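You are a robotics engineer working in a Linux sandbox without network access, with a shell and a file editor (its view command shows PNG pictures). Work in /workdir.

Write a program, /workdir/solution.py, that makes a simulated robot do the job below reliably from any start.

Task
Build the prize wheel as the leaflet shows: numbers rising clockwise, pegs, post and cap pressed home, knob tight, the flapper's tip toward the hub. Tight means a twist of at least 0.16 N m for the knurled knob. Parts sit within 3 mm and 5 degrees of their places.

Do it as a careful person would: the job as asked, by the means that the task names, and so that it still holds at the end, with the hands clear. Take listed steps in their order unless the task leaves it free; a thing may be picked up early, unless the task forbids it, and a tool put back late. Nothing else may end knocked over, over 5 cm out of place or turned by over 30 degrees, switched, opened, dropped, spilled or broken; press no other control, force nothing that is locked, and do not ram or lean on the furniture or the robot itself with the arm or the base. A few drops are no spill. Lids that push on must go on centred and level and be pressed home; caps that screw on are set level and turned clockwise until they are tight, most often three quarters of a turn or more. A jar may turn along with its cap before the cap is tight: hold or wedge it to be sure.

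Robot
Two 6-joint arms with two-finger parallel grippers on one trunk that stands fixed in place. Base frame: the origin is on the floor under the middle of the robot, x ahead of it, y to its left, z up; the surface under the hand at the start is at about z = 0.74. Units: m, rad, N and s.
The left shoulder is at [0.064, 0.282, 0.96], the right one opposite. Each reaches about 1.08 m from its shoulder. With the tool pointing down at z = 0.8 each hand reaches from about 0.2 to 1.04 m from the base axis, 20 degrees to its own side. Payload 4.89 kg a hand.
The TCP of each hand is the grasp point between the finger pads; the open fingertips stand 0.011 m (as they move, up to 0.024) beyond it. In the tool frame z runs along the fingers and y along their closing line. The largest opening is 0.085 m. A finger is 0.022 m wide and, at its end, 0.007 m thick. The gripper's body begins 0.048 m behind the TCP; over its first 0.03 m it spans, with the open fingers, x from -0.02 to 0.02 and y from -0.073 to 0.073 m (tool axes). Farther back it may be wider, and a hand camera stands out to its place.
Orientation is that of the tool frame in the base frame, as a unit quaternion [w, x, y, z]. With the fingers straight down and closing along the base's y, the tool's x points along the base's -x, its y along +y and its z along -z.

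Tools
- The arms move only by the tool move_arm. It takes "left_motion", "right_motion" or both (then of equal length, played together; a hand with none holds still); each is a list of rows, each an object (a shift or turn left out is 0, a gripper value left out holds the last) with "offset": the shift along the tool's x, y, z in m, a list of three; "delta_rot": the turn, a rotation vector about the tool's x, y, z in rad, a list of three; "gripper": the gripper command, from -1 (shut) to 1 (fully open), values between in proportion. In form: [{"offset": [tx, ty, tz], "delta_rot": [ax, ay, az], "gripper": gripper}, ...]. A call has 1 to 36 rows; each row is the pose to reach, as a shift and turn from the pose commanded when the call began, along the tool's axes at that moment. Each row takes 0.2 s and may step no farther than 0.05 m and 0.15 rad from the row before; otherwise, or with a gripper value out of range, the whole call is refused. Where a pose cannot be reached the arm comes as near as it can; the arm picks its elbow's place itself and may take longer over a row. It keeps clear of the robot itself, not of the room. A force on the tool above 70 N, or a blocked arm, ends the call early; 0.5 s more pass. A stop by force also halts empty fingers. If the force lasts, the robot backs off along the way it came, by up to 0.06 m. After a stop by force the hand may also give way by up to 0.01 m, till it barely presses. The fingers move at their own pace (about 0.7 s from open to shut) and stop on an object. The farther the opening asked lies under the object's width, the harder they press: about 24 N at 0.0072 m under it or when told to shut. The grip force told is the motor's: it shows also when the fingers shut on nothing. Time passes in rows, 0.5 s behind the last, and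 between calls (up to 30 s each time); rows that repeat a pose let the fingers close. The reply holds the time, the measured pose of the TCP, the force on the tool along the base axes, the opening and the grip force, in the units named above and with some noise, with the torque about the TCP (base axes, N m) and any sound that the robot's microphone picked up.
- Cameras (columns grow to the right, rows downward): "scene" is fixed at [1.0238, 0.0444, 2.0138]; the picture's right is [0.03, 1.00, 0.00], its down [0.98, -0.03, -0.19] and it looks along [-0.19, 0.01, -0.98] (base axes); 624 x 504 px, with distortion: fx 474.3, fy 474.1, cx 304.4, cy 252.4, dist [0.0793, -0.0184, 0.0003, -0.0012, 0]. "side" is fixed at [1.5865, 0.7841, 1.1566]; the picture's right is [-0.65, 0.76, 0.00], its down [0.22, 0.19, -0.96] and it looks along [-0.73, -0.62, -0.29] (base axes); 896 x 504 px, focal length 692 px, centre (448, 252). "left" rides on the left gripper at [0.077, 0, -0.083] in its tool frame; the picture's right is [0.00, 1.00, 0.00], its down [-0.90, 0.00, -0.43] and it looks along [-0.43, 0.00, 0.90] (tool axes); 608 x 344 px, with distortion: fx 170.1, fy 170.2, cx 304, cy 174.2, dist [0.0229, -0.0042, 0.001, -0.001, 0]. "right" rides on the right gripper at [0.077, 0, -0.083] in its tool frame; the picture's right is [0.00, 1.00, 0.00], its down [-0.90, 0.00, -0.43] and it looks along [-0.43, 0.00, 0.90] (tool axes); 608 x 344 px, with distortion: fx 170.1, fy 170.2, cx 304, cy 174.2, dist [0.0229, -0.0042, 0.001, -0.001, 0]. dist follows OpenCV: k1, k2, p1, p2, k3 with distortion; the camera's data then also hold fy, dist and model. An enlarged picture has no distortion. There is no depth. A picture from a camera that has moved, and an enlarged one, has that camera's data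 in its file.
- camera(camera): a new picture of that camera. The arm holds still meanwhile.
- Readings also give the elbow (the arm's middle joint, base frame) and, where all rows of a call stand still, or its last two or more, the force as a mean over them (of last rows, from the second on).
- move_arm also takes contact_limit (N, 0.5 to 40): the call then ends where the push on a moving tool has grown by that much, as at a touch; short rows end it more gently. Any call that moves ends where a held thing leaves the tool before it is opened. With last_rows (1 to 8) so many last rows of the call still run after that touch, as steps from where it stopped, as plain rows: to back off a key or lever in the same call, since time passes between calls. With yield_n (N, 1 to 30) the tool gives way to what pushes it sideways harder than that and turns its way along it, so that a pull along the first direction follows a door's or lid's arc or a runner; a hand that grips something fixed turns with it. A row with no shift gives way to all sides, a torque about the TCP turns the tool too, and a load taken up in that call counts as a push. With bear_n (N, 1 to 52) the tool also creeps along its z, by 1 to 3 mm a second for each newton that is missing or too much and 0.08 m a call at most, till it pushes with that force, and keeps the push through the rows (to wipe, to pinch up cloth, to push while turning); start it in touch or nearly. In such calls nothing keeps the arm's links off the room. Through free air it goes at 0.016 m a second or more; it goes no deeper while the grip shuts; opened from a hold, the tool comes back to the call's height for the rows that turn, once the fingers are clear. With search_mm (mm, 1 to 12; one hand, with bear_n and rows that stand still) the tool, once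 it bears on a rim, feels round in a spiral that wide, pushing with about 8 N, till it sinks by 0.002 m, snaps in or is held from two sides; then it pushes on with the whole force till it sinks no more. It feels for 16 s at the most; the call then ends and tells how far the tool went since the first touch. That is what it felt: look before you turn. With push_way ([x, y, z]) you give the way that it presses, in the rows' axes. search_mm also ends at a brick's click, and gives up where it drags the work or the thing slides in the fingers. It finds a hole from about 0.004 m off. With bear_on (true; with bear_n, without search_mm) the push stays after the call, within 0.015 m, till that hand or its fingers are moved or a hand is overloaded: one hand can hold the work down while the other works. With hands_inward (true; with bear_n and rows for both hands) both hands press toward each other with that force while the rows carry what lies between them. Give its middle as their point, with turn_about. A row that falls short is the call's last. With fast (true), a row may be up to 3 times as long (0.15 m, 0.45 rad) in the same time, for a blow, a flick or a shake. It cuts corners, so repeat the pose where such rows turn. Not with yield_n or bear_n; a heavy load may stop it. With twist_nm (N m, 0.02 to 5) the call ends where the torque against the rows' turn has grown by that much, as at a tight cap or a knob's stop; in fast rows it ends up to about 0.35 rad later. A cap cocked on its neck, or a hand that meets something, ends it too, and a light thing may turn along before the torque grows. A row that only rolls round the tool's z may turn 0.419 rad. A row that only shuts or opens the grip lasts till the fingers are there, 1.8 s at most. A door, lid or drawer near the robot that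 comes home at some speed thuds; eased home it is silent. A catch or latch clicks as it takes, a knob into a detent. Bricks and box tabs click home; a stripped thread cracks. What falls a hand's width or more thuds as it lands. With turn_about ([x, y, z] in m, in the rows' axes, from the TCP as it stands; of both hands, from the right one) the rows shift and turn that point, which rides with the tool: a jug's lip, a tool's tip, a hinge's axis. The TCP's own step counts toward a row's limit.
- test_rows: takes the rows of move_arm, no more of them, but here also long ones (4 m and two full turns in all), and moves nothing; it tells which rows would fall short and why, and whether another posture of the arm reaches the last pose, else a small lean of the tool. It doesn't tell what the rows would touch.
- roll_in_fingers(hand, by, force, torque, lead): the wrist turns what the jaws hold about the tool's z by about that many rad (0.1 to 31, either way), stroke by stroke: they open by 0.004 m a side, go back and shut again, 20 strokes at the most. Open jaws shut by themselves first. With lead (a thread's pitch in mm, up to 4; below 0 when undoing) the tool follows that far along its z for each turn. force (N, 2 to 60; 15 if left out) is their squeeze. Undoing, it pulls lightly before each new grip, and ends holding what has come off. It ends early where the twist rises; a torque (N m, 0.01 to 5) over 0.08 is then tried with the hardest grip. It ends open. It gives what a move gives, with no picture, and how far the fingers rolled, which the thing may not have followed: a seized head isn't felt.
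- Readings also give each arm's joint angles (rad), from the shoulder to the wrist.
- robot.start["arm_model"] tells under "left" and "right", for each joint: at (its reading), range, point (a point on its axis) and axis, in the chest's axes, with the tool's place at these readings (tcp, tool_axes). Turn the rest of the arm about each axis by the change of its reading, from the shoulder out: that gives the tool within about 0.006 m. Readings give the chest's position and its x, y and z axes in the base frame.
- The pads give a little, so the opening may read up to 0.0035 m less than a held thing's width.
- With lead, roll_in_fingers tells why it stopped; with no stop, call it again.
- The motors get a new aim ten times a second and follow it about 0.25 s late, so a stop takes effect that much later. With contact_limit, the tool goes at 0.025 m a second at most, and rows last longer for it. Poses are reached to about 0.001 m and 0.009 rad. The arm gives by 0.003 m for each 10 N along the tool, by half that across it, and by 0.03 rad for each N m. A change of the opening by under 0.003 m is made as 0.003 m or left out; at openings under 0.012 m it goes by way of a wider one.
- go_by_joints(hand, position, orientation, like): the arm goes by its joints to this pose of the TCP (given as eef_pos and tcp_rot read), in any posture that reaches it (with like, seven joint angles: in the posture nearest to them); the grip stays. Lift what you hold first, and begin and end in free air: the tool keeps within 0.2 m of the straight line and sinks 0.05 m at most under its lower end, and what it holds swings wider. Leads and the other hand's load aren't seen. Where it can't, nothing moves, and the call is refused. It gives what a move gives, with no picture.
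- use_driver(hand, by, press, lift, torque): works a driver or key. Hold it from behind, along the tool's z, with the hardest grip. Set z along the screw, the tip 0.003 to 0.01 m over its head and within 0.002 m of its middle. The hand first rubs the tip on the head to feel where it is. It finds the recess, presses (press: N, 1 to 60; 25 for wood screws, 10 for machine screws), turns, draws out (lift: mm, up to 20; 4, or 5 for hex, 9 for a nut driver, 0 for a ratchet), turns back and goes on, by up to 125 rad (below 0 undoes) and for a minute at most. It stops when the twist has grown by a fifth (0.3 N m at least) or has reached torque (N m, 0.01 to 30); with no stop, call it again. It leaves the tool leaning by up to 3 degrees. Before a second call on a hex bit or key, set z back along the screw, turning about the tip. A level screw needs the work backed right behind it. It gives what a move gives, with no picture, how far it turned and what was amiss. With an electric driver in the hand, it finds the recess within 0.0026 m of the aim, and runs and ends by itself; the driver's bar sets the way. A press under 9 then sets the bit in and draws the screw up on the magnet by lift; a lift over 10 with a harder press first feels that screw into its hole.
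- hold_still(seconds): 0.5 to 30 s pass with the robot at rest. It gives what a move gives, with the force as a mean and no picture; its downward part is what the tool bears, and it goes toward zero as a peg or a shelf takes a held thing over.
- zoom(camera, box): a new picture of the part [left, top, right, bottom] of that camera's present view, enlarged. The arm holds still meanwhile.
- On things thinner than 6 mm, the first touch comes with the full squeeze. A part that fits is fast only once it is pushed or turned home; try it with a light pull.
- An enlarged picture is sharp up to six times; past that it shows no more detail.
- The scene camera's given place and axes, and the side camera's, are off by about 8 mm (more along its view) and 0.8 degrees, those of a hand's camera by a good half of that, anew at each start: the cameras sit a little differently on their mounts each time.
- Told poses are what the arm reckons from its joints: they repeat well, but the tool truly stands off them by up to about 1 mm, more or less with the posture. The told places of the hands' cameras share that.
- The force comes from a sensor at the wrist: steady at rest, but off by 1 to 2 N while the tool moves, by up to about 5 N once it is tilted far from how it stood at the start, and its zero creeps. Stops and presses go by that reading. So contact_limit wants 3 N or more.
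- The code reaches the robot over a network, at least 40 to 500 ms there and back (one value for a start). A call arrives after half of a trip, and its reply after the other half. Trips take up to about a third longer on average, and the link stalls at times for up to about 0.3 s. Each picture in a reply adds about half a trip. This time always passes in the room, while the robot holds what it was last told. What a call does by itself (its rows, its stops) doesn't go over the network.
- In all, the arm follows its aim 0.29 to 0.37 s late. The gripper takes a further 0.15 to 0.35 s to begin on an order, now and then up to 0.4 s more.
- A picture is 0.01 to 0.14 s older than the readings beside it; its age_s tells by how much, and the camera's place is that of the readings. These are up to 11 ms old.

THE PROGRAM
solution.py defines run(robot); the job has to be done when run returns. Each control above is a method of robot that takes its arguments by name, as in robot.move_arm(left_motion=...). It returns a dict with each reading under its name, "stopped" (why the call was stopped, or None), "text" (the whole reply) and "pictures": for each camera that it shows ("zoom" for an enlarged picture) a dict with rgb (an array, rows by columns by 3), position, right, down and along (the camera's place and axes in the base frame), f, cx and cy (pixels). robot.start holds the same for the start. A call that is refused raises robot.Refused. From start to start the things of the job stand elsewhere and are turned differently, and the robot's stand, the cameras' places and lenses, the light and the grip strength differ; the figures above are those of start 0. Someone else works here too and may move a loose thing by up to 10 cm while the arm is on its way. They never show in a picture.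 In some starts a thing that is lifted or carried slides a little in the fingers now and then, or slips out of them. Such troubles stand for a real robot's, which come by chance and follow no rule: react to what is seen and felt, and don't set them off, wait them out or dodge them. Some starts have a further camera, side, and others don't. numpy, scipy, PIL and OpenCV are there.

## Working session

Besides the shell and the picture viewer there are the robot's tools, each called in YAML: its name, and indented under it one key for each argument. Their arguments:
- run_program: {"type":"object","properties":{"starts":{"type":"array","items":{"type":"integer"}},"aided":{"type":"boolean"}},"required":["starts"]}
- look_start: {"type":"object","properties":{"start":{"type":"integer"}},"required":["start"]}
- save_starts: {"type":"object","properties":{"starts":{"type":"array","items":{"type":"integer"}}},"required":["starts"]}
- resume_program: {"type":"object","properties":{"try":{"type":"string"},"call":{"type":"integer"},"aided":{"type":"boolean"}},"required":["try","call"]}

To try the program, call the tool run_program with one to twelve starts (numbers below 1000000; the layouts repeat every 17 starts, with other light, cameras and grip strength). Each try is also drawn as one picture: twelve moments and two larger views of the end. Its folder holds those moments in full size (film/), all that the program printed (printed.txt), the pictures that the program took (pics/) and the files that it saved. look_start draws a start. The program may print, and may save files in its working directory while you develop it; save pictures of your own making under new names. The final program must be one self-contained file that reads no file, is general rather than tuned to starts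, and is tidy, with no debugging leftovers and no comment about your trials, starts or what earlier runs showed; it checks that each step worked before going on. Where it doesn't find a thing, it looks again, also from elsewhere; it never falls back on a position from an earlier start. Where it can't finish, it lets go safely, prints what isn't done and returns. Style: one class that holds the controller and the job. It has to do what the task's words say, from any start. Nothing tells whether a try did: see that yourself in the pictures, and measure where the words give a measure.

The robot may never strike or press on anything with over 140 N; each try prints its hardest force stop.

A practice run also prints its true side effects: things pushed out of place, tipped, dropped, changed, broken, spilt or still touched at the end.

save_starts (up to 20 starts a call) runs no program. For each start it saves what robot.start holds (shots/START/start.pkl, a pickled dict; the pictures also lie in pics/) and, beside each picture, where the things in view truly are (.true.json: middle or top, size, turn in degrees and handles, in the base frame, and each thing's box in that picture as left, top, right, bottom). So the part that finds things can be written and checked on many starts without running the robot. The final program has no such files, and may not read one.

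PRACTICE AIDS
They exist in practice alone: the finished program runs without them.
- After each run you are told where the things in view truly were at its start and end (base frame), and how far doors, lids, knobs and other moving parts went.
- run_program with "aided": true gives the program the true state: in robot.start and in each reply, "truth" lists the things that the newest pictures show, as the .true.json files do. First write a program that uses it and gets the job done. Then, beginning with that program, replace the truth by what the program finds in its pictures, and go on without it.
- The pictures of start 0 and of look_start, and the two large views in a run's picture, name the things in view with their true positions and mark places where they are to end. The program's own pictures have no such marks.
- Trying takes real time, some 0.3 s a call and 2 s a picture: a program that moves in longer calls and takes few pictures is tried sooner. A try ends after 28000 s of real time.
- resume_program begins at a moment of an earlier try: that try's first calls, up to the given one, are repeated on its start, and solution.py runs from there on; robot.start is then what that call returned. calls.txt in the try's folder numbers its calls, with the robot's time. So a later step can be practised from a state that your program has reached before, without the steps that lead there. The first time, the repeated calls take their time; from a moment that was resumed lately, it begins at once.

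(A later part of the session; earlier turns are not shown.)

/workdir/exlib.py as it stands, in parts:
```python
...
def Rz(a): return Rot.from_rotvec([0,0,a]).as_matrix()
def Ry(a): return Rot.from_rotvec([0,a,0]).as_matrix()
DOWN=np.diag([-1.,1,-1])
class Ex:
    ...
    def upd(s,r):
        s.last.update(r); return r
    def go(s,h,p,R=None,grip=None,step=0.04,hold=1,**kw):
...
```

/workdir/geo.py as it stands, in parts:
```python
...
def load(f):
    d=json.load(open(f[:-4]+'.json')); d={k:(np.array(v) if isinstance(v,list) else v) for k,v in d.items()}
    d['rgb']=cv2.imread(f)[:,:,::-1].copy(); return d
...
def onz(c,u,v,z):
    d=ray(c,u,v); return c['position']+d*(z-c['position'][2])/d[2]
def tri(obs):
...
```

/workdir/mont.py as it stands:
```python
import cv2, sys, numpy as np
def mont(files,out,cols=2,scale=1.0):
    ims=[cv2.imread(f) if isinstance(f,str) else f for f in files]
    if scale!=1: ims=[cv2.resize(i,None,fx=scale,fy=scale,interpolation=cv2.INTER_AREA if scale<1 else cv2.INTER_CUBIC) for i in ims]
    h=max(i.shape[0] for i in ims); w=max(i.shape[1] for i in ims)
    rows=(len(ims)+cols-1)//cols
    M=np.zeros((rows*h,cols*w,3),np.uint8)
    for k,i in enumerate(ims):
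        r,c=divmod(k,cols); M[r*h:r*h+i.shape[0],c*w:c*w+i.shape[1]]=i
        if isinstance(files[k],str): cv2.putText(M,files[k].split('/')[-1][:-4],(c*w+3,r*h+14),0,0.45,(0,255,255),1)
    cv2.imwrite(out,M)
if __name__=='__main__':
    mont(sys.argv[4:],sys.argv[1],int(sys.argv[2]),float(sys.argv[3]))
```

View /workdir/view/a.png

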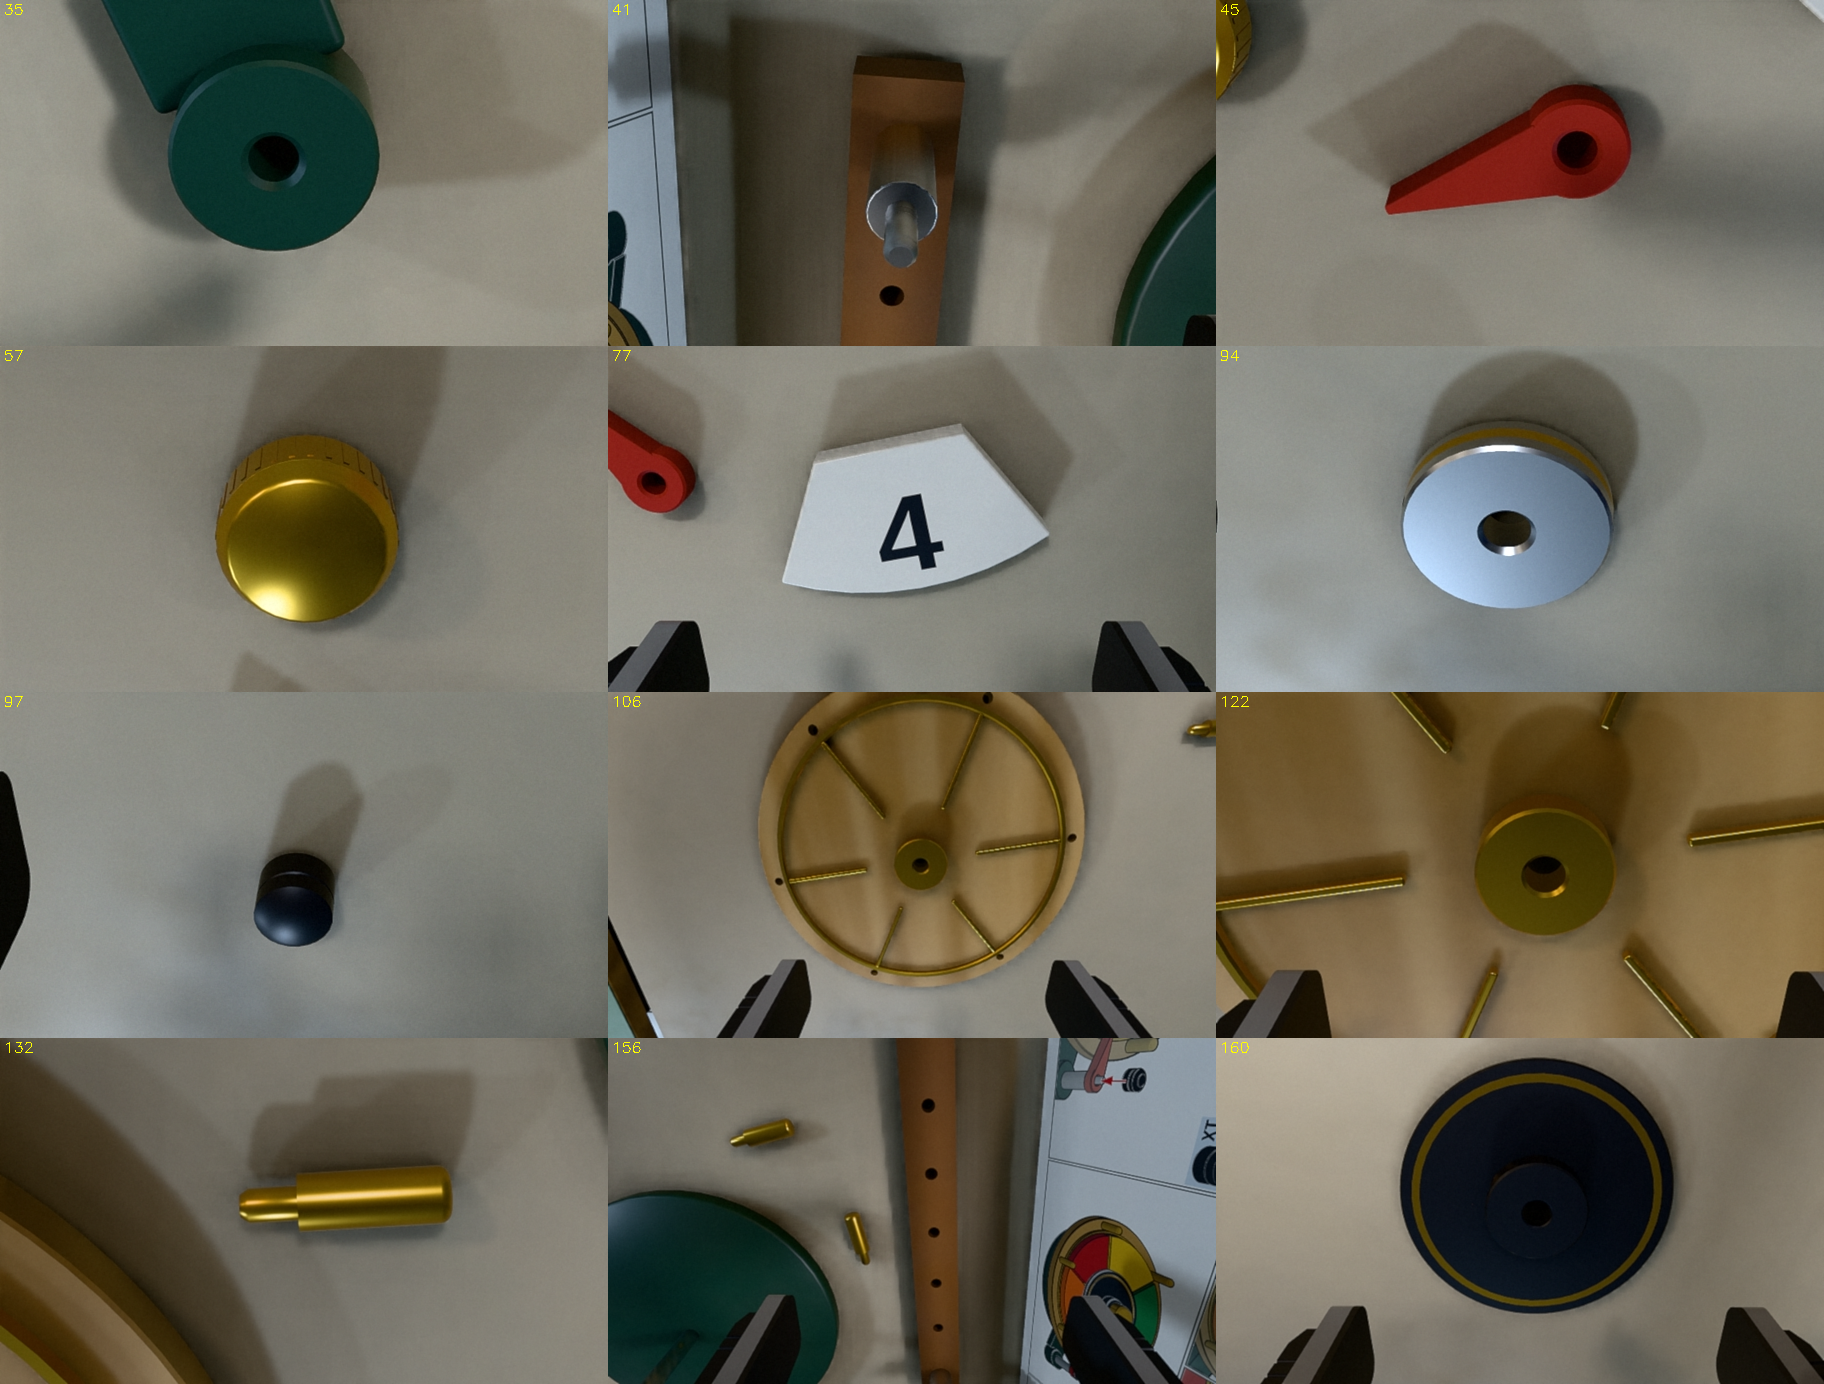

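```bash
cd /workdir; mkdir -p src; cat > src/a_head.py <<'EOF'
"""Builds the prize wheel of the leaflet with two arms."""
from types import SimpleNamespace as Record

import cv2
import numpy as np
from scipy.spatial import ConvexHull
from scipy.spatial.transform import Rotation

MM = 0.001
UP = np.array([0.0, 0.0, 1.0])


# ---------------------------------------------------------------- rigid poses (4 x 4)

def pose(place=(0, 0, 0), axes=np.eye(3)):
    T = np.eye(4)
    T[:3, :3], T[:3, 3] = axes, place
    return T


def shift(x=0.0, y=0.0, z=0.0):
    return pose((x, y, z))


def turn(x=0.0, y=0.0, z=0.0):
    return pose(axes=cv2.Rodrigues(np.array([x, y, z], float))[0])


def inverse(T):
    return pose(-T[:3, :3].T @ T[:3, 3], T[:3, :3].T)


def carry(T, points):
    return points @ T[:3, :3].T + T[:3, 3]


def rotvec(T):
    return Rotation.from_matrix(T[:3, :3]).as_rotvec()


def nudged(T, twist):
    """T shifted by twist[:3] and turned about its own origin by twist[3:], in outer axes."""
    return pose(T[:3, 3] + twist[:3], turn(*twist[3:])[:3, :3] @ T[:3, :3])


def heading(T):
    return float(np.arctan2(T[1, 0], T[0, 0]))


def wrap(angle, period=2 * np.pi):
    return (angle + period / 2) % period - period / 2


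def norm(v):
    return np.linalg.norm(v, axis=-1)


def unit(v):
    return v / np.maximum(norm(v), 1e-12)[..., None]


def polar(radius, angle):
    return np.stack([radius * np.cos(angle), radius * np.sin(angle)], -1)


# ---------------------------------------------------------------- shapes (measures in mm)
# A shape holds edge samples (point, tangent, the normals of the two faces, whether the edge
# shows also where it is no outline), the cones whose outline depends on the view, and convex
# solids as rows of planes.

def solid(corners):
    return np.unique(ConvexHull(corners).equations.round(7), axis=0)


def shape(edges=(), cones=(), solids=()):
    return Record(edges=np.vstack([np.zeros((0, 13)), *edges]), cones=list(cones), solids=list(solids))


def joined(*shapes):
    return shape([s.edges for s in shapes], [c for s in shapes for c in s.cones],
                 [b for s in shapes for b in s.solids])


def circle(radius, z, at, below=(0, 1), above=(0, 1), crisp=True):
    count = 12 * int(np.clip(2 + radius // 5.3, 2, 14))
    out = np.c_[polar(1, np.arange(count) * 2 * np.pi / count), np.zeros(count)]
    faces = [out * n[0] + UP * n[1] for n in (below, above)]
    return np.c_[(out * radius + [*at, z]) * MM, np.cross(UP, out), *faces, np.full(count, crisp)]


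def ring(radius, z, at=(0, 0)):
    """A hole's mouth or a painted line."""
    return shape([circle(radius, z, at)])


def lathe(profile, at=(0, 0), crisp=()):
    """A convex body of revolution; the profile lists (radius, z) from the bottom up."""
    profile = np.array(profile, float)
    steps = np.diff(profile, axis=0)
    normals = [(0, -1), *unit(np.c_[steps[:, 1], -steps[:, 0]]), (0, 1)]
    edges = [circle(r, z, at, normals[k], normals[k + 1], k in crisp) for k, (r, z) in enumerate(profile)]
    cones = [np.r_[at, profile[k], profile[k + 1]] * MM for k in range(len(steps)) if steps[k, 1] > 0.9]
    rim = polar(1, np.arange(16) * np.pi / 8)
    corners = np.vstack([np.c_[rim * r + at, np.full(16, z)] for r, z in profile[[0, profile[:, 0].argmax(), -1]]])
    return shape(edges, cones, [solid(corners * MM)])


def prism(outline, low, high, spacing=2.0, crisp=True):
    """A convex, anticlockwise outline drawn up from low to high."""
    outline = np.array(outline, float)
    edges = []
    for a, b in zip(outline, np.roll(outline, -1, 0)):
        count = int(norm(b - a) / spacing + 0.77) or 1
        points = a + np.outer((np.arange(count) + 0.5) / count, b - a)
        along = np.r_[unit(b - a), 0]
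        for z, face, shows in ((low, -UP, False), (high, UP, crisp)):
            rest = np.r_[along, np.cross(along, UP), face, shows]
            edges.append(np.c_[points * MM, np.full(count, z * MM), np.tile(rest, (count, 1))])
    for before, a, b in zip(np.roll(outline, 1, 0), outline, np.roll(outline, -1, 0)):
        faces = [np.cross(np.r_[unit(d), 0], UP) for d in (a - before, b - a)]
        if faces[0] @ faces[1] < 0.9:
            edges += [np.r_[np.r_[a, z] * MM, UP, *faces, 0] for z in np.linspace(low, high, 6)[1:-1]]
    corners = [np.r_[p, z] for p in outline for z in (low, high)]
    return shape(edges, solids=[solid(np.array(corners) * MM)])


def block(x, y, z, spacing=2.0, crisp=True):
    return prism([(x[0], y[0]), (x[1], y[0]), (x[1], y[1]), (x[0], y[1])], *z, spacing, crisp)


def hidden(solids, points, eye, margin=0.3 * MM):
    """Which points have one of the solids between them and the eye."""
    out = np.zeros(len(points), bool)
    rays = eye - points
    for planes in solids:
        room = -(points @ planes[:, :3].T + planes[:, 3] + margin)
        rate = rays @ planes[:, :3].T
        t = room / np.where(np.abs(rate) < 1e-12, 1e-12, rate)
        out |= np.where(rate < 0, t, 0).max(1) < np.where(rate >= 0, t, 1).min(1)
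    return out


def outline_of(body, eye):
    """Points and tangents of the edges that a shape shows to an eye in its frame."""
    e = body.edges
    first, second = (((eye - e[:, :3]) * e[:, k:k + 3]).sum(1) > 0 for k in (6, 9))
    rows = [e[(first != second) | (first & (e[:, 12] > 0)), :6]]
    for x, y, r0, z0, r1, z1 in body.cones:
        away = eye[:2] - (x, y)
        cosine = (r0 + (r1 - r0) / (z1 - z0) * (eye[2] - z0)) / max(norm(away), 1e-9)
        if abs(cosine) < 1:
            count = int((z1 - z0) / (1.3 * MM)) + 1
            for angle in np.arctan2(away[1], away[0]) + np.array([-1, 1]) * np.arccos(cosine):
                a, b = (np.r_[polar(r, angle) + (x, y), z] for r, z in ((r0, z0), (r1, z1)))
                points = a + np.outer((np.arange(count) + 0.5) / count, b - a)
                rows.append(np.c_[points, np.tile(unit(b - a), (count, 1))])
    rows = np.vstack(rows)
    rows = rows[~hidden(body.solids, rows[:, :3], eye)]
    return rows[:, :3], rows[:, 3:]
EOF
cat > src/v_core.py <<'EOF'
    # ------------------------------------------------------------ fitting shapes to pictures

    @staticmethod
    def view_of(picture):
        """A picture as a pinhole view with smooth log brightness and colour planes."""
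        rgb, f = np.asarray(picture["rgb"], np.uint8), float(picture["f"])
        if picture.get("dist") is not None:
            K = np.array([[f, 0, picture["cx"]], [0, picture.get("fy", f), picture["cy"]], [0, 0, 1]])
            rgb = cv2.undistort(rgb, K, np.asarray(picture["dist"], float), None, K * [[1], [f / K[1, 1]], [1]])
        log = np.log(cv2.GaussianBlur(rgb.astype(np.float32), (0, 0), 0.8) + 14)
        told = pose(picture["position"], np.array([picture["right"], picture["down"], picture["along"]]).T)
        told[:3, :3] = Rotation.from_matrix(told[:3, :3]).as_matrix()
        cy = picture["cy"] * f / picture.get("fy", f)
        return Record(log=log, planes=log @ COLOUR_PLANES.T, told=told, pose=told, f=f, screens=[],
                      centre=np.array([picture["cx"], cy]) + PIXEL_SHIFT, size=np.array(rgb.shape[1::-1]))

    @staticmethod
    def project(view, points):
        local = (points - view.pose[:3, 3]) @ view.pose[:3, :3]
        return view.centre + view.f * local[..., :2] / np.maximum(local[..., 2:], 1e-3)

    @staticmethod
    def sample(image, pixels):
        flat = np.asarray(pixels, np.float32).reshape(-1, 2)
        grid = np.resize(flat, (len(flat) // 512 + 1, 512, 2))
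        values = cv2.remap(image, grid, None, cv2.INTER_LINEAR, borderMode=cv2.BORDER_REPLICATE)
        return values.reshape(-1, *image.shape[2:])[:len(flat)].reshape(*pixels.shape[:-1], *image.shape[2:])

    def seen_edges(self, view, body, T):
        """The shape's edge points that the view should show, their pixels and edge normals."""
        eye = view.pose[:3, 3]
        points, tangents = outline_of(body, carry(inverse(T), eye))
        points, tangents = carry(T, points), tangents @ T[:3, :3].T
        pixels = self.project(view, points)
        keep = (pixels > 4).all(1) & (pixels < view.size - 5).all(1)
        for place, solids in view.screens:
            back = inverse(place)
            keep &= ~hidden(solids, carry(back, points), carry(back, eye), 0.0)
        points, pixels = points[keep], pixels[keep]
        along = unit(self.project(view, points + tangents[keep] * 1e-4) - pixels)
        return points, pixels, along[:, ::-1] * (1, -1)

    def edge_rows(self, view, body, T, reach):
        """How far, in pixels, the picture's edges lie off the shape's, and how a twist moves these."""
        points, pixels, normals = self.seen_edges(view, body, T)
        steps = np.arange(-reach - 2, reach + 3)
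        line = pixels[:, None] + normals[:, None] * steps[:, None]
        along = normals[:, None, ::-1] * (1, -1)
        strips = [self.sample(view.planes, line + along * k) for k in (-1.5, 0, 1.5)]
        profile = sum(strips) / 3
        slope = norm(profile[:, 2:] - profile[:, :-2]) / 2
        before, middle, after = slope[:, :-2], slope[:, 1:-1], slope[:, 2:]
        peak = (middle >= before) & (middle > after) & (middle > EDGE_FLOOR)
        merit = peak * np.sqrt(middle) * np.exp(-0.5 * (steps[2:-2] / (0.7 * reach)) ** 2)
        index = np.arange(len(points)), merit.argmax(1)
        a, b, c = before[index], middle[index], after[index]
        miss = steps[2:-2][index[1]] + 0.5 * (a - c) / np.minimum(a - 2 * b + c, -1e-9)
        weight = peak[index] * b / (b + 2 * EDGE_FLOOR)
        local = (points - view.pose[:3, 3]) @ view.pose[:3, :3]
        pull = np.c_[normals, -(normals * local[:, :2]).sum(1) / local[:, 2]] * view.f / local[:, 2:]
        pull = pull @ view.pose[:3, :3].T
        return np.c_[pull, np.cross(points - T[:3, 3], pull)], np.where(peak[index], miss, 0), weight

    def refine(self, view, body, T, freedom, reaches=(6, 4, 3, 2, 2)):
        """Fits the shape's pose to the edges. The rows of freedom are the likely twists.

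        Returns the pose and the share of the shape's edges that the picture bears out."""
        amounts, start, support = np.zeros(len(freedom)), T, 0.0
        for reach in reaches:
            rows, miss, weight = self.edge_rows(view, body, T, reach)
            if len(rows) < 12:
                return start, 0.0
            rows, step = rows @ freedom.T, np.zeros(len(freedom))
            for _ in range(4):
                w = weight / (1 + ((miss - rows @ step) / (0.4 * reach)) ** 2) * min(1, 60 / len(rows))
                step = np.linalg.solve(rows.T @ (rows * w[:, None]) + np.eye(len(step)),
                                       rows.T @ (w * miss) - amounts)
            amounts += step
            T = nudged(start, amounts @ freedom)
            support = float(np.mean((weight > 0) & (np.abs(miss - rows @ step) < 1.5)))
        return T, support

    def sweep(self, view, body, T, twists, blur):
        """Of T's twisted copies, the one whose outline lies on the strongest edges."""
        points, _, normals = self.seen_edges(view, body, T)
        if len(points) < 12:
            return T
        pick = slice(None, None, len(points) // 120 + 1)
        arms, normals = points[pick] - T[:3, 3], normals[pick]
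        turns = Rotation.from_rotvec(twists[:, 3:]).as_matrix()
        pixels = self.project(view, arms @ turns.transpose(0, 2, 1) + (T[:3, 3] + twists[:, :3])[:, None])
        smooth = cv2.GaussianBlur(view.planes, (0, 0), blur)
        jump = norm(self.sample(smooth, pixels + normals * blur) - self.sample(smooth, pixels - normals * blur))
        return nudged(T, twists[(jump / (jump + 0.15)).mean(1).argmax()])
EOF
cat > offl.py <<'EOF'
import pickle
src=open('src/a_head.py').read()+'''
COLOUR_PLANES=np.array([[0.25,0.25,0.25],[0.9,-0.9,0],[0.5,0.5,-1.0]],np.float32)
EDGE_FLOOR=0.012
PIXEL_SHIFT=0.0
class V:
'''+open('src/v_core.py').read()
exec(src)
np.set_printoptions(precision=3,suppress=True,linewidth=160)
S=V()
def show(view,items,scale=1):
    im=np.clip(np.exp(view.log)-14,0,255).astype(np.uint8)[:,:,::-1].copy()
    im=cv2.resize(im,None,fx=scale,fy=scale,interpolation=cv2.INTER_CUBIC)
    for body,T in items:
        p,px,n=S.seen_edges(view,body,T)
        for q in px: cv2.circle(im,tuple(np.round(((q+0.5)*scale-0.5)*16).astype(int)),12,(255,0,255),-1,cv2.LINE_AA,4)
    return im
EOF
cat > metro1.py <<'EOF'
from offl import *
from mont import mont
L=pickle.load(open('runs/004_start0/metro.pkl','rb'))
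def base(d):
    return joined(lathe([(d['R'],0),(d['R'],d['h']-2),(d['R']-0.6,d['h']-0.6),(d['R']-2,d['h'])]),
      lathe([(d['rb'],0),(d['rb'],d['hb']-1),(d['rb']-1,d['hb'])],(d['L'],0)), ring(d['rh'],d['hb']-1,(d['L'],0)),
      block((92,122),(-d['w'],d['w']),(0,d['ha']),crisp=False),
      lathe([(d['rs'],d['h']),(d['rs'],d['hs'])]),lathe([(d['rt'],d['hs']),(d['rt'],d['ht']-1),(d['rt']-1,d['ht'])]))
D=dict(R=90,h=11,rb=17,hb=22,L=140,rh=4,w=16,ha=11,rs=5,hs=65,rt=4,ht=78)
if __name__=='__main__':
    T=shift(0.742,-0.04,0.74)@turn(z=np.pi/2)
    ims=[]
    for k in [1,3,11,13,140,142]:
        v=S.view_of(L[k]['pic']); b=base(D)
        g=np.array([[x,y,0,0,0,a] for x in np.arange(-20,21,2)*MM for y in np.arange(-20,21,2)*MM for a in np.arange(-.1,.11,.025)])
        T1=S.sweep(v,b,T,g,3)
        T1,s=S.refine(v,b,T1,np.diag([.01,.01,.01,.01,.01,.1]))
        print(k,T1[:3,3]*1000,rotvec(T1),s); ims.append(show(v,[(b,T1)]))
    mont(ims,'view/a.png',2)
EOF
python3 metro1.py
```

```text
1 [740.406 -41.994 744.031] [-0.003  0.001  1.595] 0.7216035634743875
3 [738.971 -42.065 741.449] [-0.007 -0.004  1.577] 0.6547619047619048
11 [742.658 -41.179 744.864] [-0.    -0.001  1.579] 0.684596577017115
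13 [742.436 -36.323 742.073] [ 0.002 -0.006  1.56 ] 0.7475
140 [741.684 -32.354 744.433] [0.009 0.001 1.61 ] 0.6777777777777778
142 [748.443 -39.567 740.513] [ 0.011 -0.006  1.596] 0.5681159420289855
```

View /workdir/view/a.png

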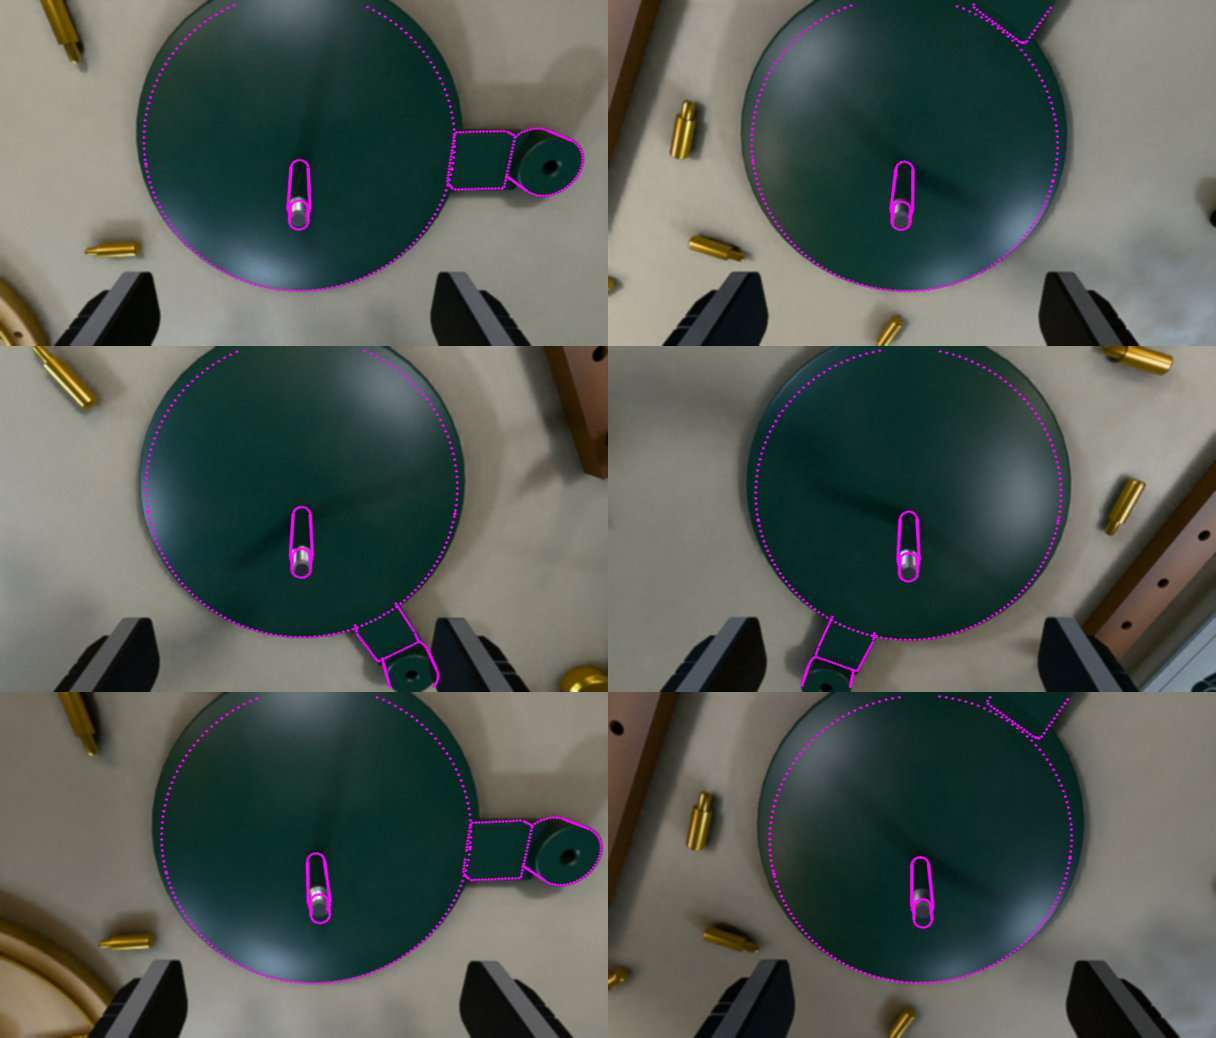

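```bash
cd /workdir; cat > ba.py <<'EOF'
from offl import *
from scipy.spatial import cKDTree
from mont import mont
def twistT(t): return pose(t[:3],turn(*t[3:])[:3,:3])
def fingers(d):
    P=pose(*d['pose']); w=d['w']*500; tip=11+np.sqrt(57.15**2-(w-4.9)**2)-43
    out=[]
    for s in (-1,1):
        out.append(solid(np.array([[x,s*y,z] for x in(-13,13) for y,z in[(w-1.5,tip+2),(w+10,tip+2),(w+35,-30),(w+35,-60),(w-1.5,-60)]])*MM))
    return [(P,out)]
def mkview(d,corr=None):
    v=S.view_of(d['pic']); v.cam=d['cam']; v.screens=fingers(d) if d['pose'] is not None else []
    if corr is not None: v.pose=v.told@twistT(corr[v.cam])
    return v
def adjust(views,build,D,free,T,axes,corr,fit_cam,reaches=(6,5,4,3,2,2),verbose=True):
    cams=sorted({v.cam for v in views}) if fit_cam else []
    D=dict(D); corr={k:np.array(v,float) for k,v in corr.items()}
    for reach in reaches:
        b=build(D); Js=[];Rs=[];Ws=[]
        bs=[build({**D,k:D[k]+0.1}) for k in free]
        nv=len(views); n=len(free)+len(axes)+6*len(cams)
        H=np.zeros((n+6*nv,n+6*nv)); g=np.zeros(n+6*nv); rms=[]
        for i,v in enumerate(views):
            v.off=getattr(v,'off',np.zeros(6))
            v.pose=v.told@twistT(corr[v.cam]+v.off)
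            rows,miss,w=S.edge_rows(v,b,T,reach)
            if len(rows)<10: continue
            p,px,nn=S.seen_edges(v,b,T)
            J=np.zeros((len(p),n+6*nv))
            for k,bb in enumerate(bs):
                p2,px2,n2=S.seen_edges(v,bb,T)
                dd,ii=cKDTree(p2).query(p)
                J[:,k]=np.where(dd<0.00025,((px2[ii]-px)*nn).sum(1),0)/0.1
            J[:,len(free):len(free)+len(axes)]=rows[:,axes]*MM
            Rc=v.pose[:3,:3]; C=-np.c_[rows[:,:3]@Rc,np.cross(p-v.pose[:3,3],rows[:,:3])@Rc]*MM
            if cams:
                k=len(free)+len(axes)+6*cams.index(v.cam); J[:,k:k+6]=C
            J[:,n+6*i:n+6*i+6]=C
            w=w/(1+(miss/(0.4*reach))**2)
            H+=J.T@(J*w[:,None]); g+=J.T@(w*miss); rms.append(np.sqrt((w*miss**2).sum()/w.sum()))
        pr=np.tile([1/.3**2]*3+[1/.7**2]*3,nv)*4
        H[n:,n:]+=np.diag(pr); g[n:]-=pr*np.concatenate([getattr(v,'off') for v in views])/MM
        H[:n,:n]+=np.eye(n)*0.05
        x=np.linalg.solve(H,g)
        for k,key in enumerate(free): D[key]+=x[k]
        t=np.zeros(6); t[axes]=x[len(free):len(free)+len(axes)]*MM; T=nudged(T,t)
        for j,c in enumerate(cams): k=len(free)+len(axes)+6*j; corr[c]+=x[k:k+6]*MM
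        for i,v in enumerate(views): v.off=v.off+x[n+6*i:n+6*i+6]*MM
    if verbose:
        print({k:round(float(D[k]),2) for k in free},T[:3,3]*1000,rotvec(T),'rms %.2f'%np.mean(rms),'offs',np.std([v.off for v in views],0)*1000)
        if cams: print({c:corr[c]*1000 for c in cams})
    return D,T,corr
EOF
cat > metro2.py <<'EOF'
from ba import *
from metro1 import base,D,L
D['R']=95; D['ht']=78
corr={'left':np.array([2.,0,0,0,0,0])*MM*0,'right':np.zeros(6)}
views=[mkview(d) for d in L if d['tag']=='base']
T=shift(0.742,-0.039,0.74)@turn(z=1.59)
D,T,corr=adjust(views,base,D,[],T,[0,1,5],corr,True,(12,12,8,8,6))
D,T,corr=adjust(views,base,D,['R','h','rb','hb','L','w','ha'],T,[0,1,5],corr,True,(6,4,3))
views+=[mkview(d) for d in L if d['tag']=='socket']
D,T,corr=adjust(views,base,D,['R','h','rb','hb','L','w','ha','rh','ht','rt'],T,[0,1,5],corr,True,(6,4,3,2,2))
pickle.dump(corr,open('corr0.pkl','wb'))
mont([show(views[k],[(base(D),T)]) for k in (1,5,33,39,49,51)],'view/a.png',2)
EOF
time python3 metro2.py
```

```text
{} [740.551 -39.217 740.   ] [0.   0.   1.57] rms 1.17 offs [0.577 0.279 0.357 0.495 0.452 0.227]
{'left': array([  3.212,  -2.197,   0.944, -15.232,  -1.158,   0.454]), 'right': array([  5.046,  -2.356,   1.648, -16.444, -43.875,  -5.796])}
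{'R': 94.41, 'h': 8.03, 'rb': 17.02, 'hb': 18.42, 'L': 141.28, 'w': 16.72, 'ha': 9.18} [740.378 -39.318 740.   ] [0.    0.    1.571] rms 0.75 offs [0.306 0.263 0.194 0.378 0.3   0.155]
{'left': array([ 2.609, -1.757,  4.975, -8.414,  1.731, -1.255]), 'right': array([  2.194,  -0.926,   5.925,  -6.075, -32.826,  -7.24 ])}
{'R': 94.56, 'h': 6.11, 'rb': 17.0, 'hb': 17.04, 'L': 141.68, 'w': 16.61, 'ha': 8.09, 'rh': 4.0, 'ht': 76.04, 'rt': 4.91} [740.271 -39.28  740.   ] [0.    0.    1.572] rms 0.55 offs [0.148 0.211 0.139 0.292 0.192 0.112]
{'left': array([ 2.453, -1.312,  6.551, -4.452,  2.674, -2.31 ]), 'right': array([ -3.484,  -1.353,   7.82 ,  -5.032, -11.634,  -3.236])}
real	0m10.257s
user	0m19.340s
sys	0m0.408s
```

View /workdir/view/a.png

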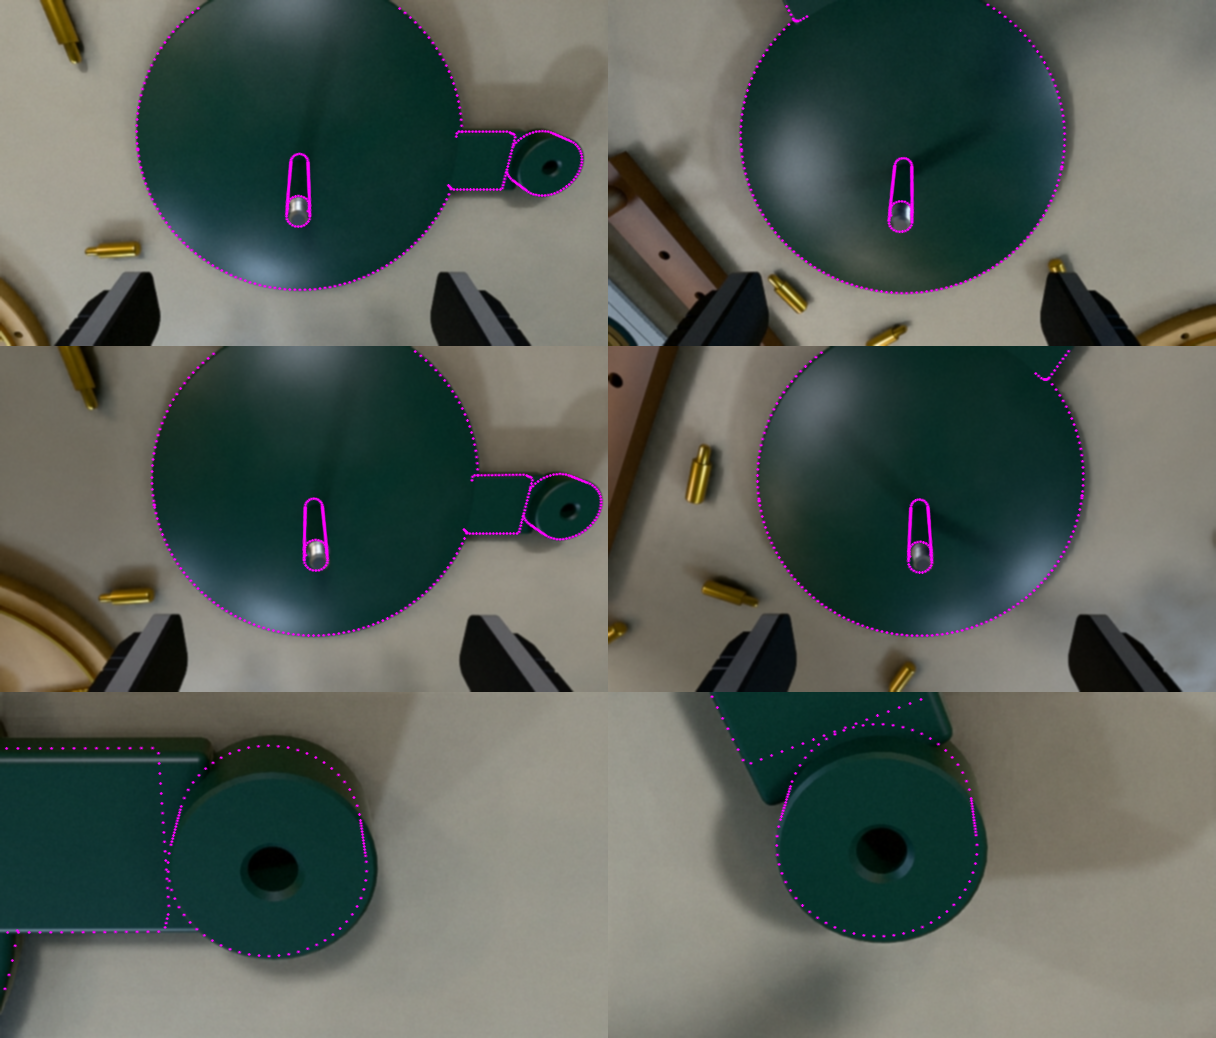

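```bash
cd /workdir; cat >> exlib.py <<'EOF'
    def shot(e,cam,tag,box=None):
        r=e.r.camera(camera=cam) if box is None else e.r.zoom(camera=cam,box=[float(b) for b in box])
        p=r['pictures'][cam if box is None else 'zoom']
        if not hasattr(e,'log'): e.log=[]
        e.log.append(dict(tag=tag,cam=cam,pic=p,pose=e.pose(cam) if cam in('left','right') else None,w=e.last.get(cam+'_width'),lp=e.pose('left'),lw=e.last['left_width']))
        return p
    def zoomat(e,h,tag,P,rad):
        if h in ('left','right'):
            p,R=e.pose(h); c=R.T@(np.array(P)-p)-[0.077,0,-0.083]
            x=c[1]; y=c@[-0.903,0,-0.43]; z=c@[-0.43,0,0.903]; f,cx,cy,W,H=170,304,174,608,344
        else:
            k=e.r.start['pictures'][h]; c=np.array(P)-k['position']; x,y,z=c@k['right'],c@k['down'],c@k['along']; f,cx,cy=k['f'],k['cx'],k['cy']; H,W=k['rgb'].shape[:2]
        u=cx+f*x/z; v=cy+f*y/z; s=max(H/12,f*rad/z)
        e.shot(h,tag,[max(0,u-s*W/H),max(0,v-s),min(W,u+s*W/H),min(H,v+s)])
def Rx(a): return Rot.from_rotvec([a,0,0]).as_matrix()
EOF
cat exlib.py > solution.py; cat >> solution.py <<'EOF'
def run(robot):
    e=Ex(robot)
    e.go('right',[0.42,-0.45,1.1],DOWN)
    e.go('left',[0.7,0.2,1.05],DOWN)
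    B=np.array([0.7405,-0.039,0.76])
    def tilted(h,P,rad,tag,dist,specs):
        for yaw,ty,tx in specs:
            R=Rz(yaw)@DOWN@Ry(ty)@Rx(tx)
            cam=np.array(P)-R@np.array([-0.43,0,0.903])*dist
            e.go(h,cam-R@[0.077,0,-0.083],R,hold=2); e.zoomat(h,tag,P,rad)
    specs=[(0,0,0),(0,0.45,0),(0,-0.35,0),(0,0.3,0.5),(0,0.3,-0.4),(1.4,0.45,0),(1.4,-0.3,0),(0,0.2,0),(-1.4,0.45,0),(-1.4,-0.3,0),(0,0,0)]
    tilted('left',B,0.11,'base',0.26,specs)
    tilted('left',[0.7405,0.103,0.76],0.03,'socket',0.19,[(0,0.45,0),(-1.4,-0.5,0),(0,0,0)])
    tilted('left',[0.7405,-0.039,0.80],0.04,'spindle',0.2,[(-1.4,-0.5,0),(-1.0,-0.3,0),(-1.4,0.3,0)])
    tilted('left',[0.574,0.022,0.785],0.04,'post',0.2,[(-1.6,-0.4,0),(-2.2,-0.5,0),(-1.4,0,0)])
    e.go('left',[0.75,0.22,0.92],DOWN)
    P=np.array([0.8,0.22,0.86]); d=P-robot.start['pictures']['side']['position']; d/=np.linalg.norm(d)
    z=np.array([0,0,-1.]); z-=d*(z@d); z/=np.linalg.norm(z)
    R=np.array([d,np.cross(z,d),z]).T
    for g in (1,0,-0.7,-1):
        e.go('left',P,R,grip=g,hold=5); e.zoomat('side','gx',P+[0,0,0.03],0.06); e.shot('left','pads',[190,170,418,300])
    e.zoomat('side','gx',P+[0,0,0.1],0.13)
    R2=R@Rz(np.pi/2)
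    e.go('left',P,R2,grip=-1,hold=2); e.zoomat('side','gy',P+[0,0,0.03],0.06);e.zoomat('side','gy',P+[0,0,0.1],0.13)
    for g in (-1,0,1):
        e.go('left',[0.82,0.42,0.775],DOWN,grip=g,hold=5)
        r=e.go('left',[0.82,0.42,0.74],DOWN,step=0.002,contact_limit=3)
        r=e.upd(robot.hold_still(seconds=0.5)); print('touch',g,r['left_eef_pos'],r['left_mean force'],r['left_width'])
        for k in range(2):
            r=e.upd(robot.move_arm(left_motion=[{'offset':[0,0,0.002]}]*4)); print('push',r['left_eef_pos'],r['left_force'],r['left_width'])
        e.go('left',[0.82,0.42,0.79],DOWN)
    # drag
    e.go('left',[0.933,0.394,0.79],DOWN,grip=-1,hold=5)
    r=e.go('left',[0.933,0.394,0.76],DOWN,step=0.002,contact_limit=3)
    r=e.upd(robot.move_arm(left_motion=[{'offset':[0.005*k,0,0]} for k in range(1,17)],bear_n=6)); print(r['text'])
    e.go('left',[0.85,0.394,0.85],DOWN)
    for k in range(4):
        r=e.upd(robot.move_arm(left_motion=[{'offset':[0,0,0]}])); print('zero',r['left_eef_pos'],r['left_tcp_rot'])
    for k in range(8):
        r=e.upd(robot.move_arm(left_motion=[{'offset':[0.0002,0,0]}])); print('small',r['left_eef_pos'],r['left_tcp_rot'])
    # base push
    e.go('left',[0.79,0.115,0.85],DOWN); e.go('left',[0.79,0.105,0.772],DOWN)
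    e.zoomat('scene','b0',B,0.15)
    r=e.go('left',[0.76,0.105,0.772],DOWN,step=0.002,contact_limit=15); print(r['text'][:300])
    e.go('left',[0.79,0.105,0.775],DOWN);e.go('left',[0.79,0.115,0.95],DOWN); e.go('left',[0.7,0.3,1.05],DOWN,grip=1); e.go('left',[0.42,0.45,1.1],DOWN)
    e.zoomat('scene','b1',B,0.15)
    e.go('right',[0.7,-0.2,1.0],DOWN)
    e.shot('right','pads',[190,170,418,300])
    tilted('right',B,0.11,'base2',0.26,[(-a,b,-c) for a,b,c in specs])
    pickle.dump(e.log,open('metro.pkl','wb'))
EOF
```

```text
(no output)
```

run_program:
  starts: [0]

```text
start 0: the program ran to its end; ended at 177 s after 126 calls; force stops 0; side effects: none; picture: runs/005_start0/film.png
truly, at the start (base frame, m): thrust bearing middle [0.986, 0.152, 0.745], turned -78.0 degrees; wooden wheel middle [0.892, -0.356, 0.752], turned -171.0 degrees; red segment middle [0.587, 0.289, 0.746], turned -137.0 degrees; yellow segment middle [0.529, 0.459, 0.746], turned -18.0 degrees; green segment middle [0.694, 0.461, 0.746], turned -76.0 degrees; white segment middle [0.73, 0.288, 0.746], turned 101.0 degrees; blue segment middle [0.933, 0.394, 0.746], turned 153.0 degrees; orange segment middle [0.903, 0.281, 0.746], turned -147.0 degrees; hub cover middle [0.48, -0.439, 0.748], turned 178.0 degrees; red flapper middle [0.706, 0.197, 0.745], turned 40.0 degrees; brass peg middle [0.805, -0.167, 0.745], turned 94.0 degrees; brass peg middle [0.597, -0.317, 0.745], turned -128.0 degrees; brass peg middle [0.566, 0.095, 0.745], turned 177.0 degrees; brass peg middle [0.668, -0.164, 0.745], turned -170.0 degrees; brass peg middle [0.622, -0.095, 0.745], turned -81.0 degrees; brass peg middle [0.606, -0.248, 0.745], turned 66.0 degrees
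truly, at the end (base frame, m): thrust bearing middle [0.986, 0.152, 0.745], turned -78.0 degrees; wooden wheel middle [0.892, -0.356, 0.752], turned -171.0 degrees; red segment middle [0.587, 0.289, 0.746], turned -137.0 degrees; yellow segment middle [0.529, 0.459, 0.746], turned -18.0 degrees; green segment middle [0.694, 0.461, 0.746], turned -76.0 degrees; white segment middle [0.73, 0.288, 0.746], turned 101.0 degrees; blue segment middle [0.855, 0.395, 0.746], turned 153.0 degrees; orange segment middle [0.903, 0.281, 0.746], turned -147.0 degrees; hub cover middle [0.48, -0.439, 0.748], turned 178.0 degrees; red flapper middle [0.706, 0.197, 0.745], turned 40.0 degrees; brass peg middle [0.805, -0.167, 0.745], turned 94.0 degrees; brass peg middle [0.597, -0.317, 0.745], turned -128.0 degrees; brass peg middle [0.566, 0.095, 0.745], turned 177.0 degrees; brass peg middle [0.668, -0.164, 0.745], turned -170.0 degrees; brass peg middle [0.622, -0.095, 0.745], turned -81.0 degrees; brass peg middle [0.606, -0.248, 0.745], turned 66.0 degrees
0.008 -0.004 -0.004] F [9.5, 2.0, 3.0] w 0.0 19.5 None t 135.6 real 3.2 []
time: 135.6
left_eef_pos: [0.7636, 0.1057, 0.7741]
left_tcp_rot: [0.002, -0.002, 1.0, 0.004]
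left_force: [9.5, 2.0, 3.0]
left_ft_torque: [-0.04, 0.04, 0.01]
left_width: 0.0
left_finger_force: 19.5
left_joint angles: [0.248, 0.887, 0.0, 1.258, 2.149, 1.581, 0.251]
left_elbow: [0.3771, 0.332, 1.229]
r
left go [0.79  0.105 0.775] err [-3.4 -1.1 -2.8] [0.008 0.006 0.006] F [0.4, -0.2, 0.0] w 0.0 19.9 None t 136.7 real 1.2 []
left go [0.79  0.115 0.95 ] err [-0.6  0.3  0.8] [ 0.002 -0.002 -0.004] F [0.4, -0.3, -0.3] w 0.0 19.2 None t 138.7 real 1.6 []
left go [0.7  0.3  1.05] err [ 1.  -0.3  0.5] [-0.002  0.002  0.002] F [0.6, -0.1, -0.4] w 0.0852 0.2 None t 140.8 real 2.1 []
left go [0.42 0.45 1.1 ] err [ 0.1 -0.2  0.5] [-0.002  0.002  0.002] F [0.8, 0.2, -0.2] w 0.0852 0.1 None t 143.6 real 2.0 []
right go [ 0.7 -0.2  1. ] err [-0.2  0.4  0. ] [0. 0. 0.] F [-0.8, -0.2, 0.3] w 0.0852 0.1 None t 146.6 real 2.9 []
right go [ 0.7057 -0.039   0.9118] err [-0.2 -0.3 -0.2] [0. 0. 0.] F [-0.3, -0.3, -0.2] w 0.0852 0.1 None t 149.0 real 1.8 []
right go [ 0.7752 -0.039   0.9118] err [-6.  -0.9  2.2] [-0.0035 -0.0454 -0.0028] F [-1.3, 0.1, 0.3] w 0.0852 0.1 None t 150.7 real 1.1 []
right go [ 0.6558 -0.039   0.8906] err [-0.2  0.4 -1.3] [ 0.0075  0.0062 -0.0034] F [0.1, 0.5, 0.0] w 0.0852 0.1 None t 153.3 real 1.7 []
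right go [ 0.7466 -0.1118  0.8975] err [-0.6 -0.6 -0.8] [-0.0053  0.0023  0.002 ] F [-1.0, -0.8, 0.4] w 0.0852 0.0 None t 155.8 real 1.5 []
right go [0.7486 0.0201 0.9038] err [ -1.  -21.3   4.9] [-0.153  -0.0119  0.0053] F [-0.8, 0.5, 0.3] w 0.0852 0.0 None t 158.3 real 2.3 []
right go [ 0.7464 -0.0732  0.9118] err [ 0.2 -0.6 -5.4] [ 0.0125 -0.0066 -0.0006] F [-1.0, -0.7, 1.1] w 0.0852 0.0 None t 161.7 real 2.5 []
right go [0.7272 0.038  0.8947] err [0.1 0.4 0.4] [-0.0043  0.0048  0.0026] F [0.1, 0.8, -0.2] w 0.0852 0.1 None t 164.2 real 1.7 []
right go [ 0.7365 -0.039   0.9157] err [-0.2  0.4 -0.5] [0.0016 0.0023 0.0042] F [0.0, 0.3, 0.6] w 0.0852 0.0 None t 167.7 real 2.5 []
right go [ 0.7464 -0.0048  0.9118] err [ 0.7 -0.5  0.1] [-0.0014 -0.0002 -0.0011] F [-0.2, 0.5, -0.2] w 0.0852 0.1 None t 171.2 real 2.4 []
right go [ 0.7272 -0.116   0.8947] err [-0.5 -0.2  0.1] [0.0017 0.0022 0.0007] F [-0.5, -0.4, 0.5] w 0.0852 0.0 None t 173.6 real 2.0 []
right go [ 0.7057 -0.039   0.9118] err [-0.2  0.  -0.2] [ 0.     0.    -0.002] F [0.4, 0.3, -0.6] w 0.0852 0.0 None t 177.1 real 2.1 []
```

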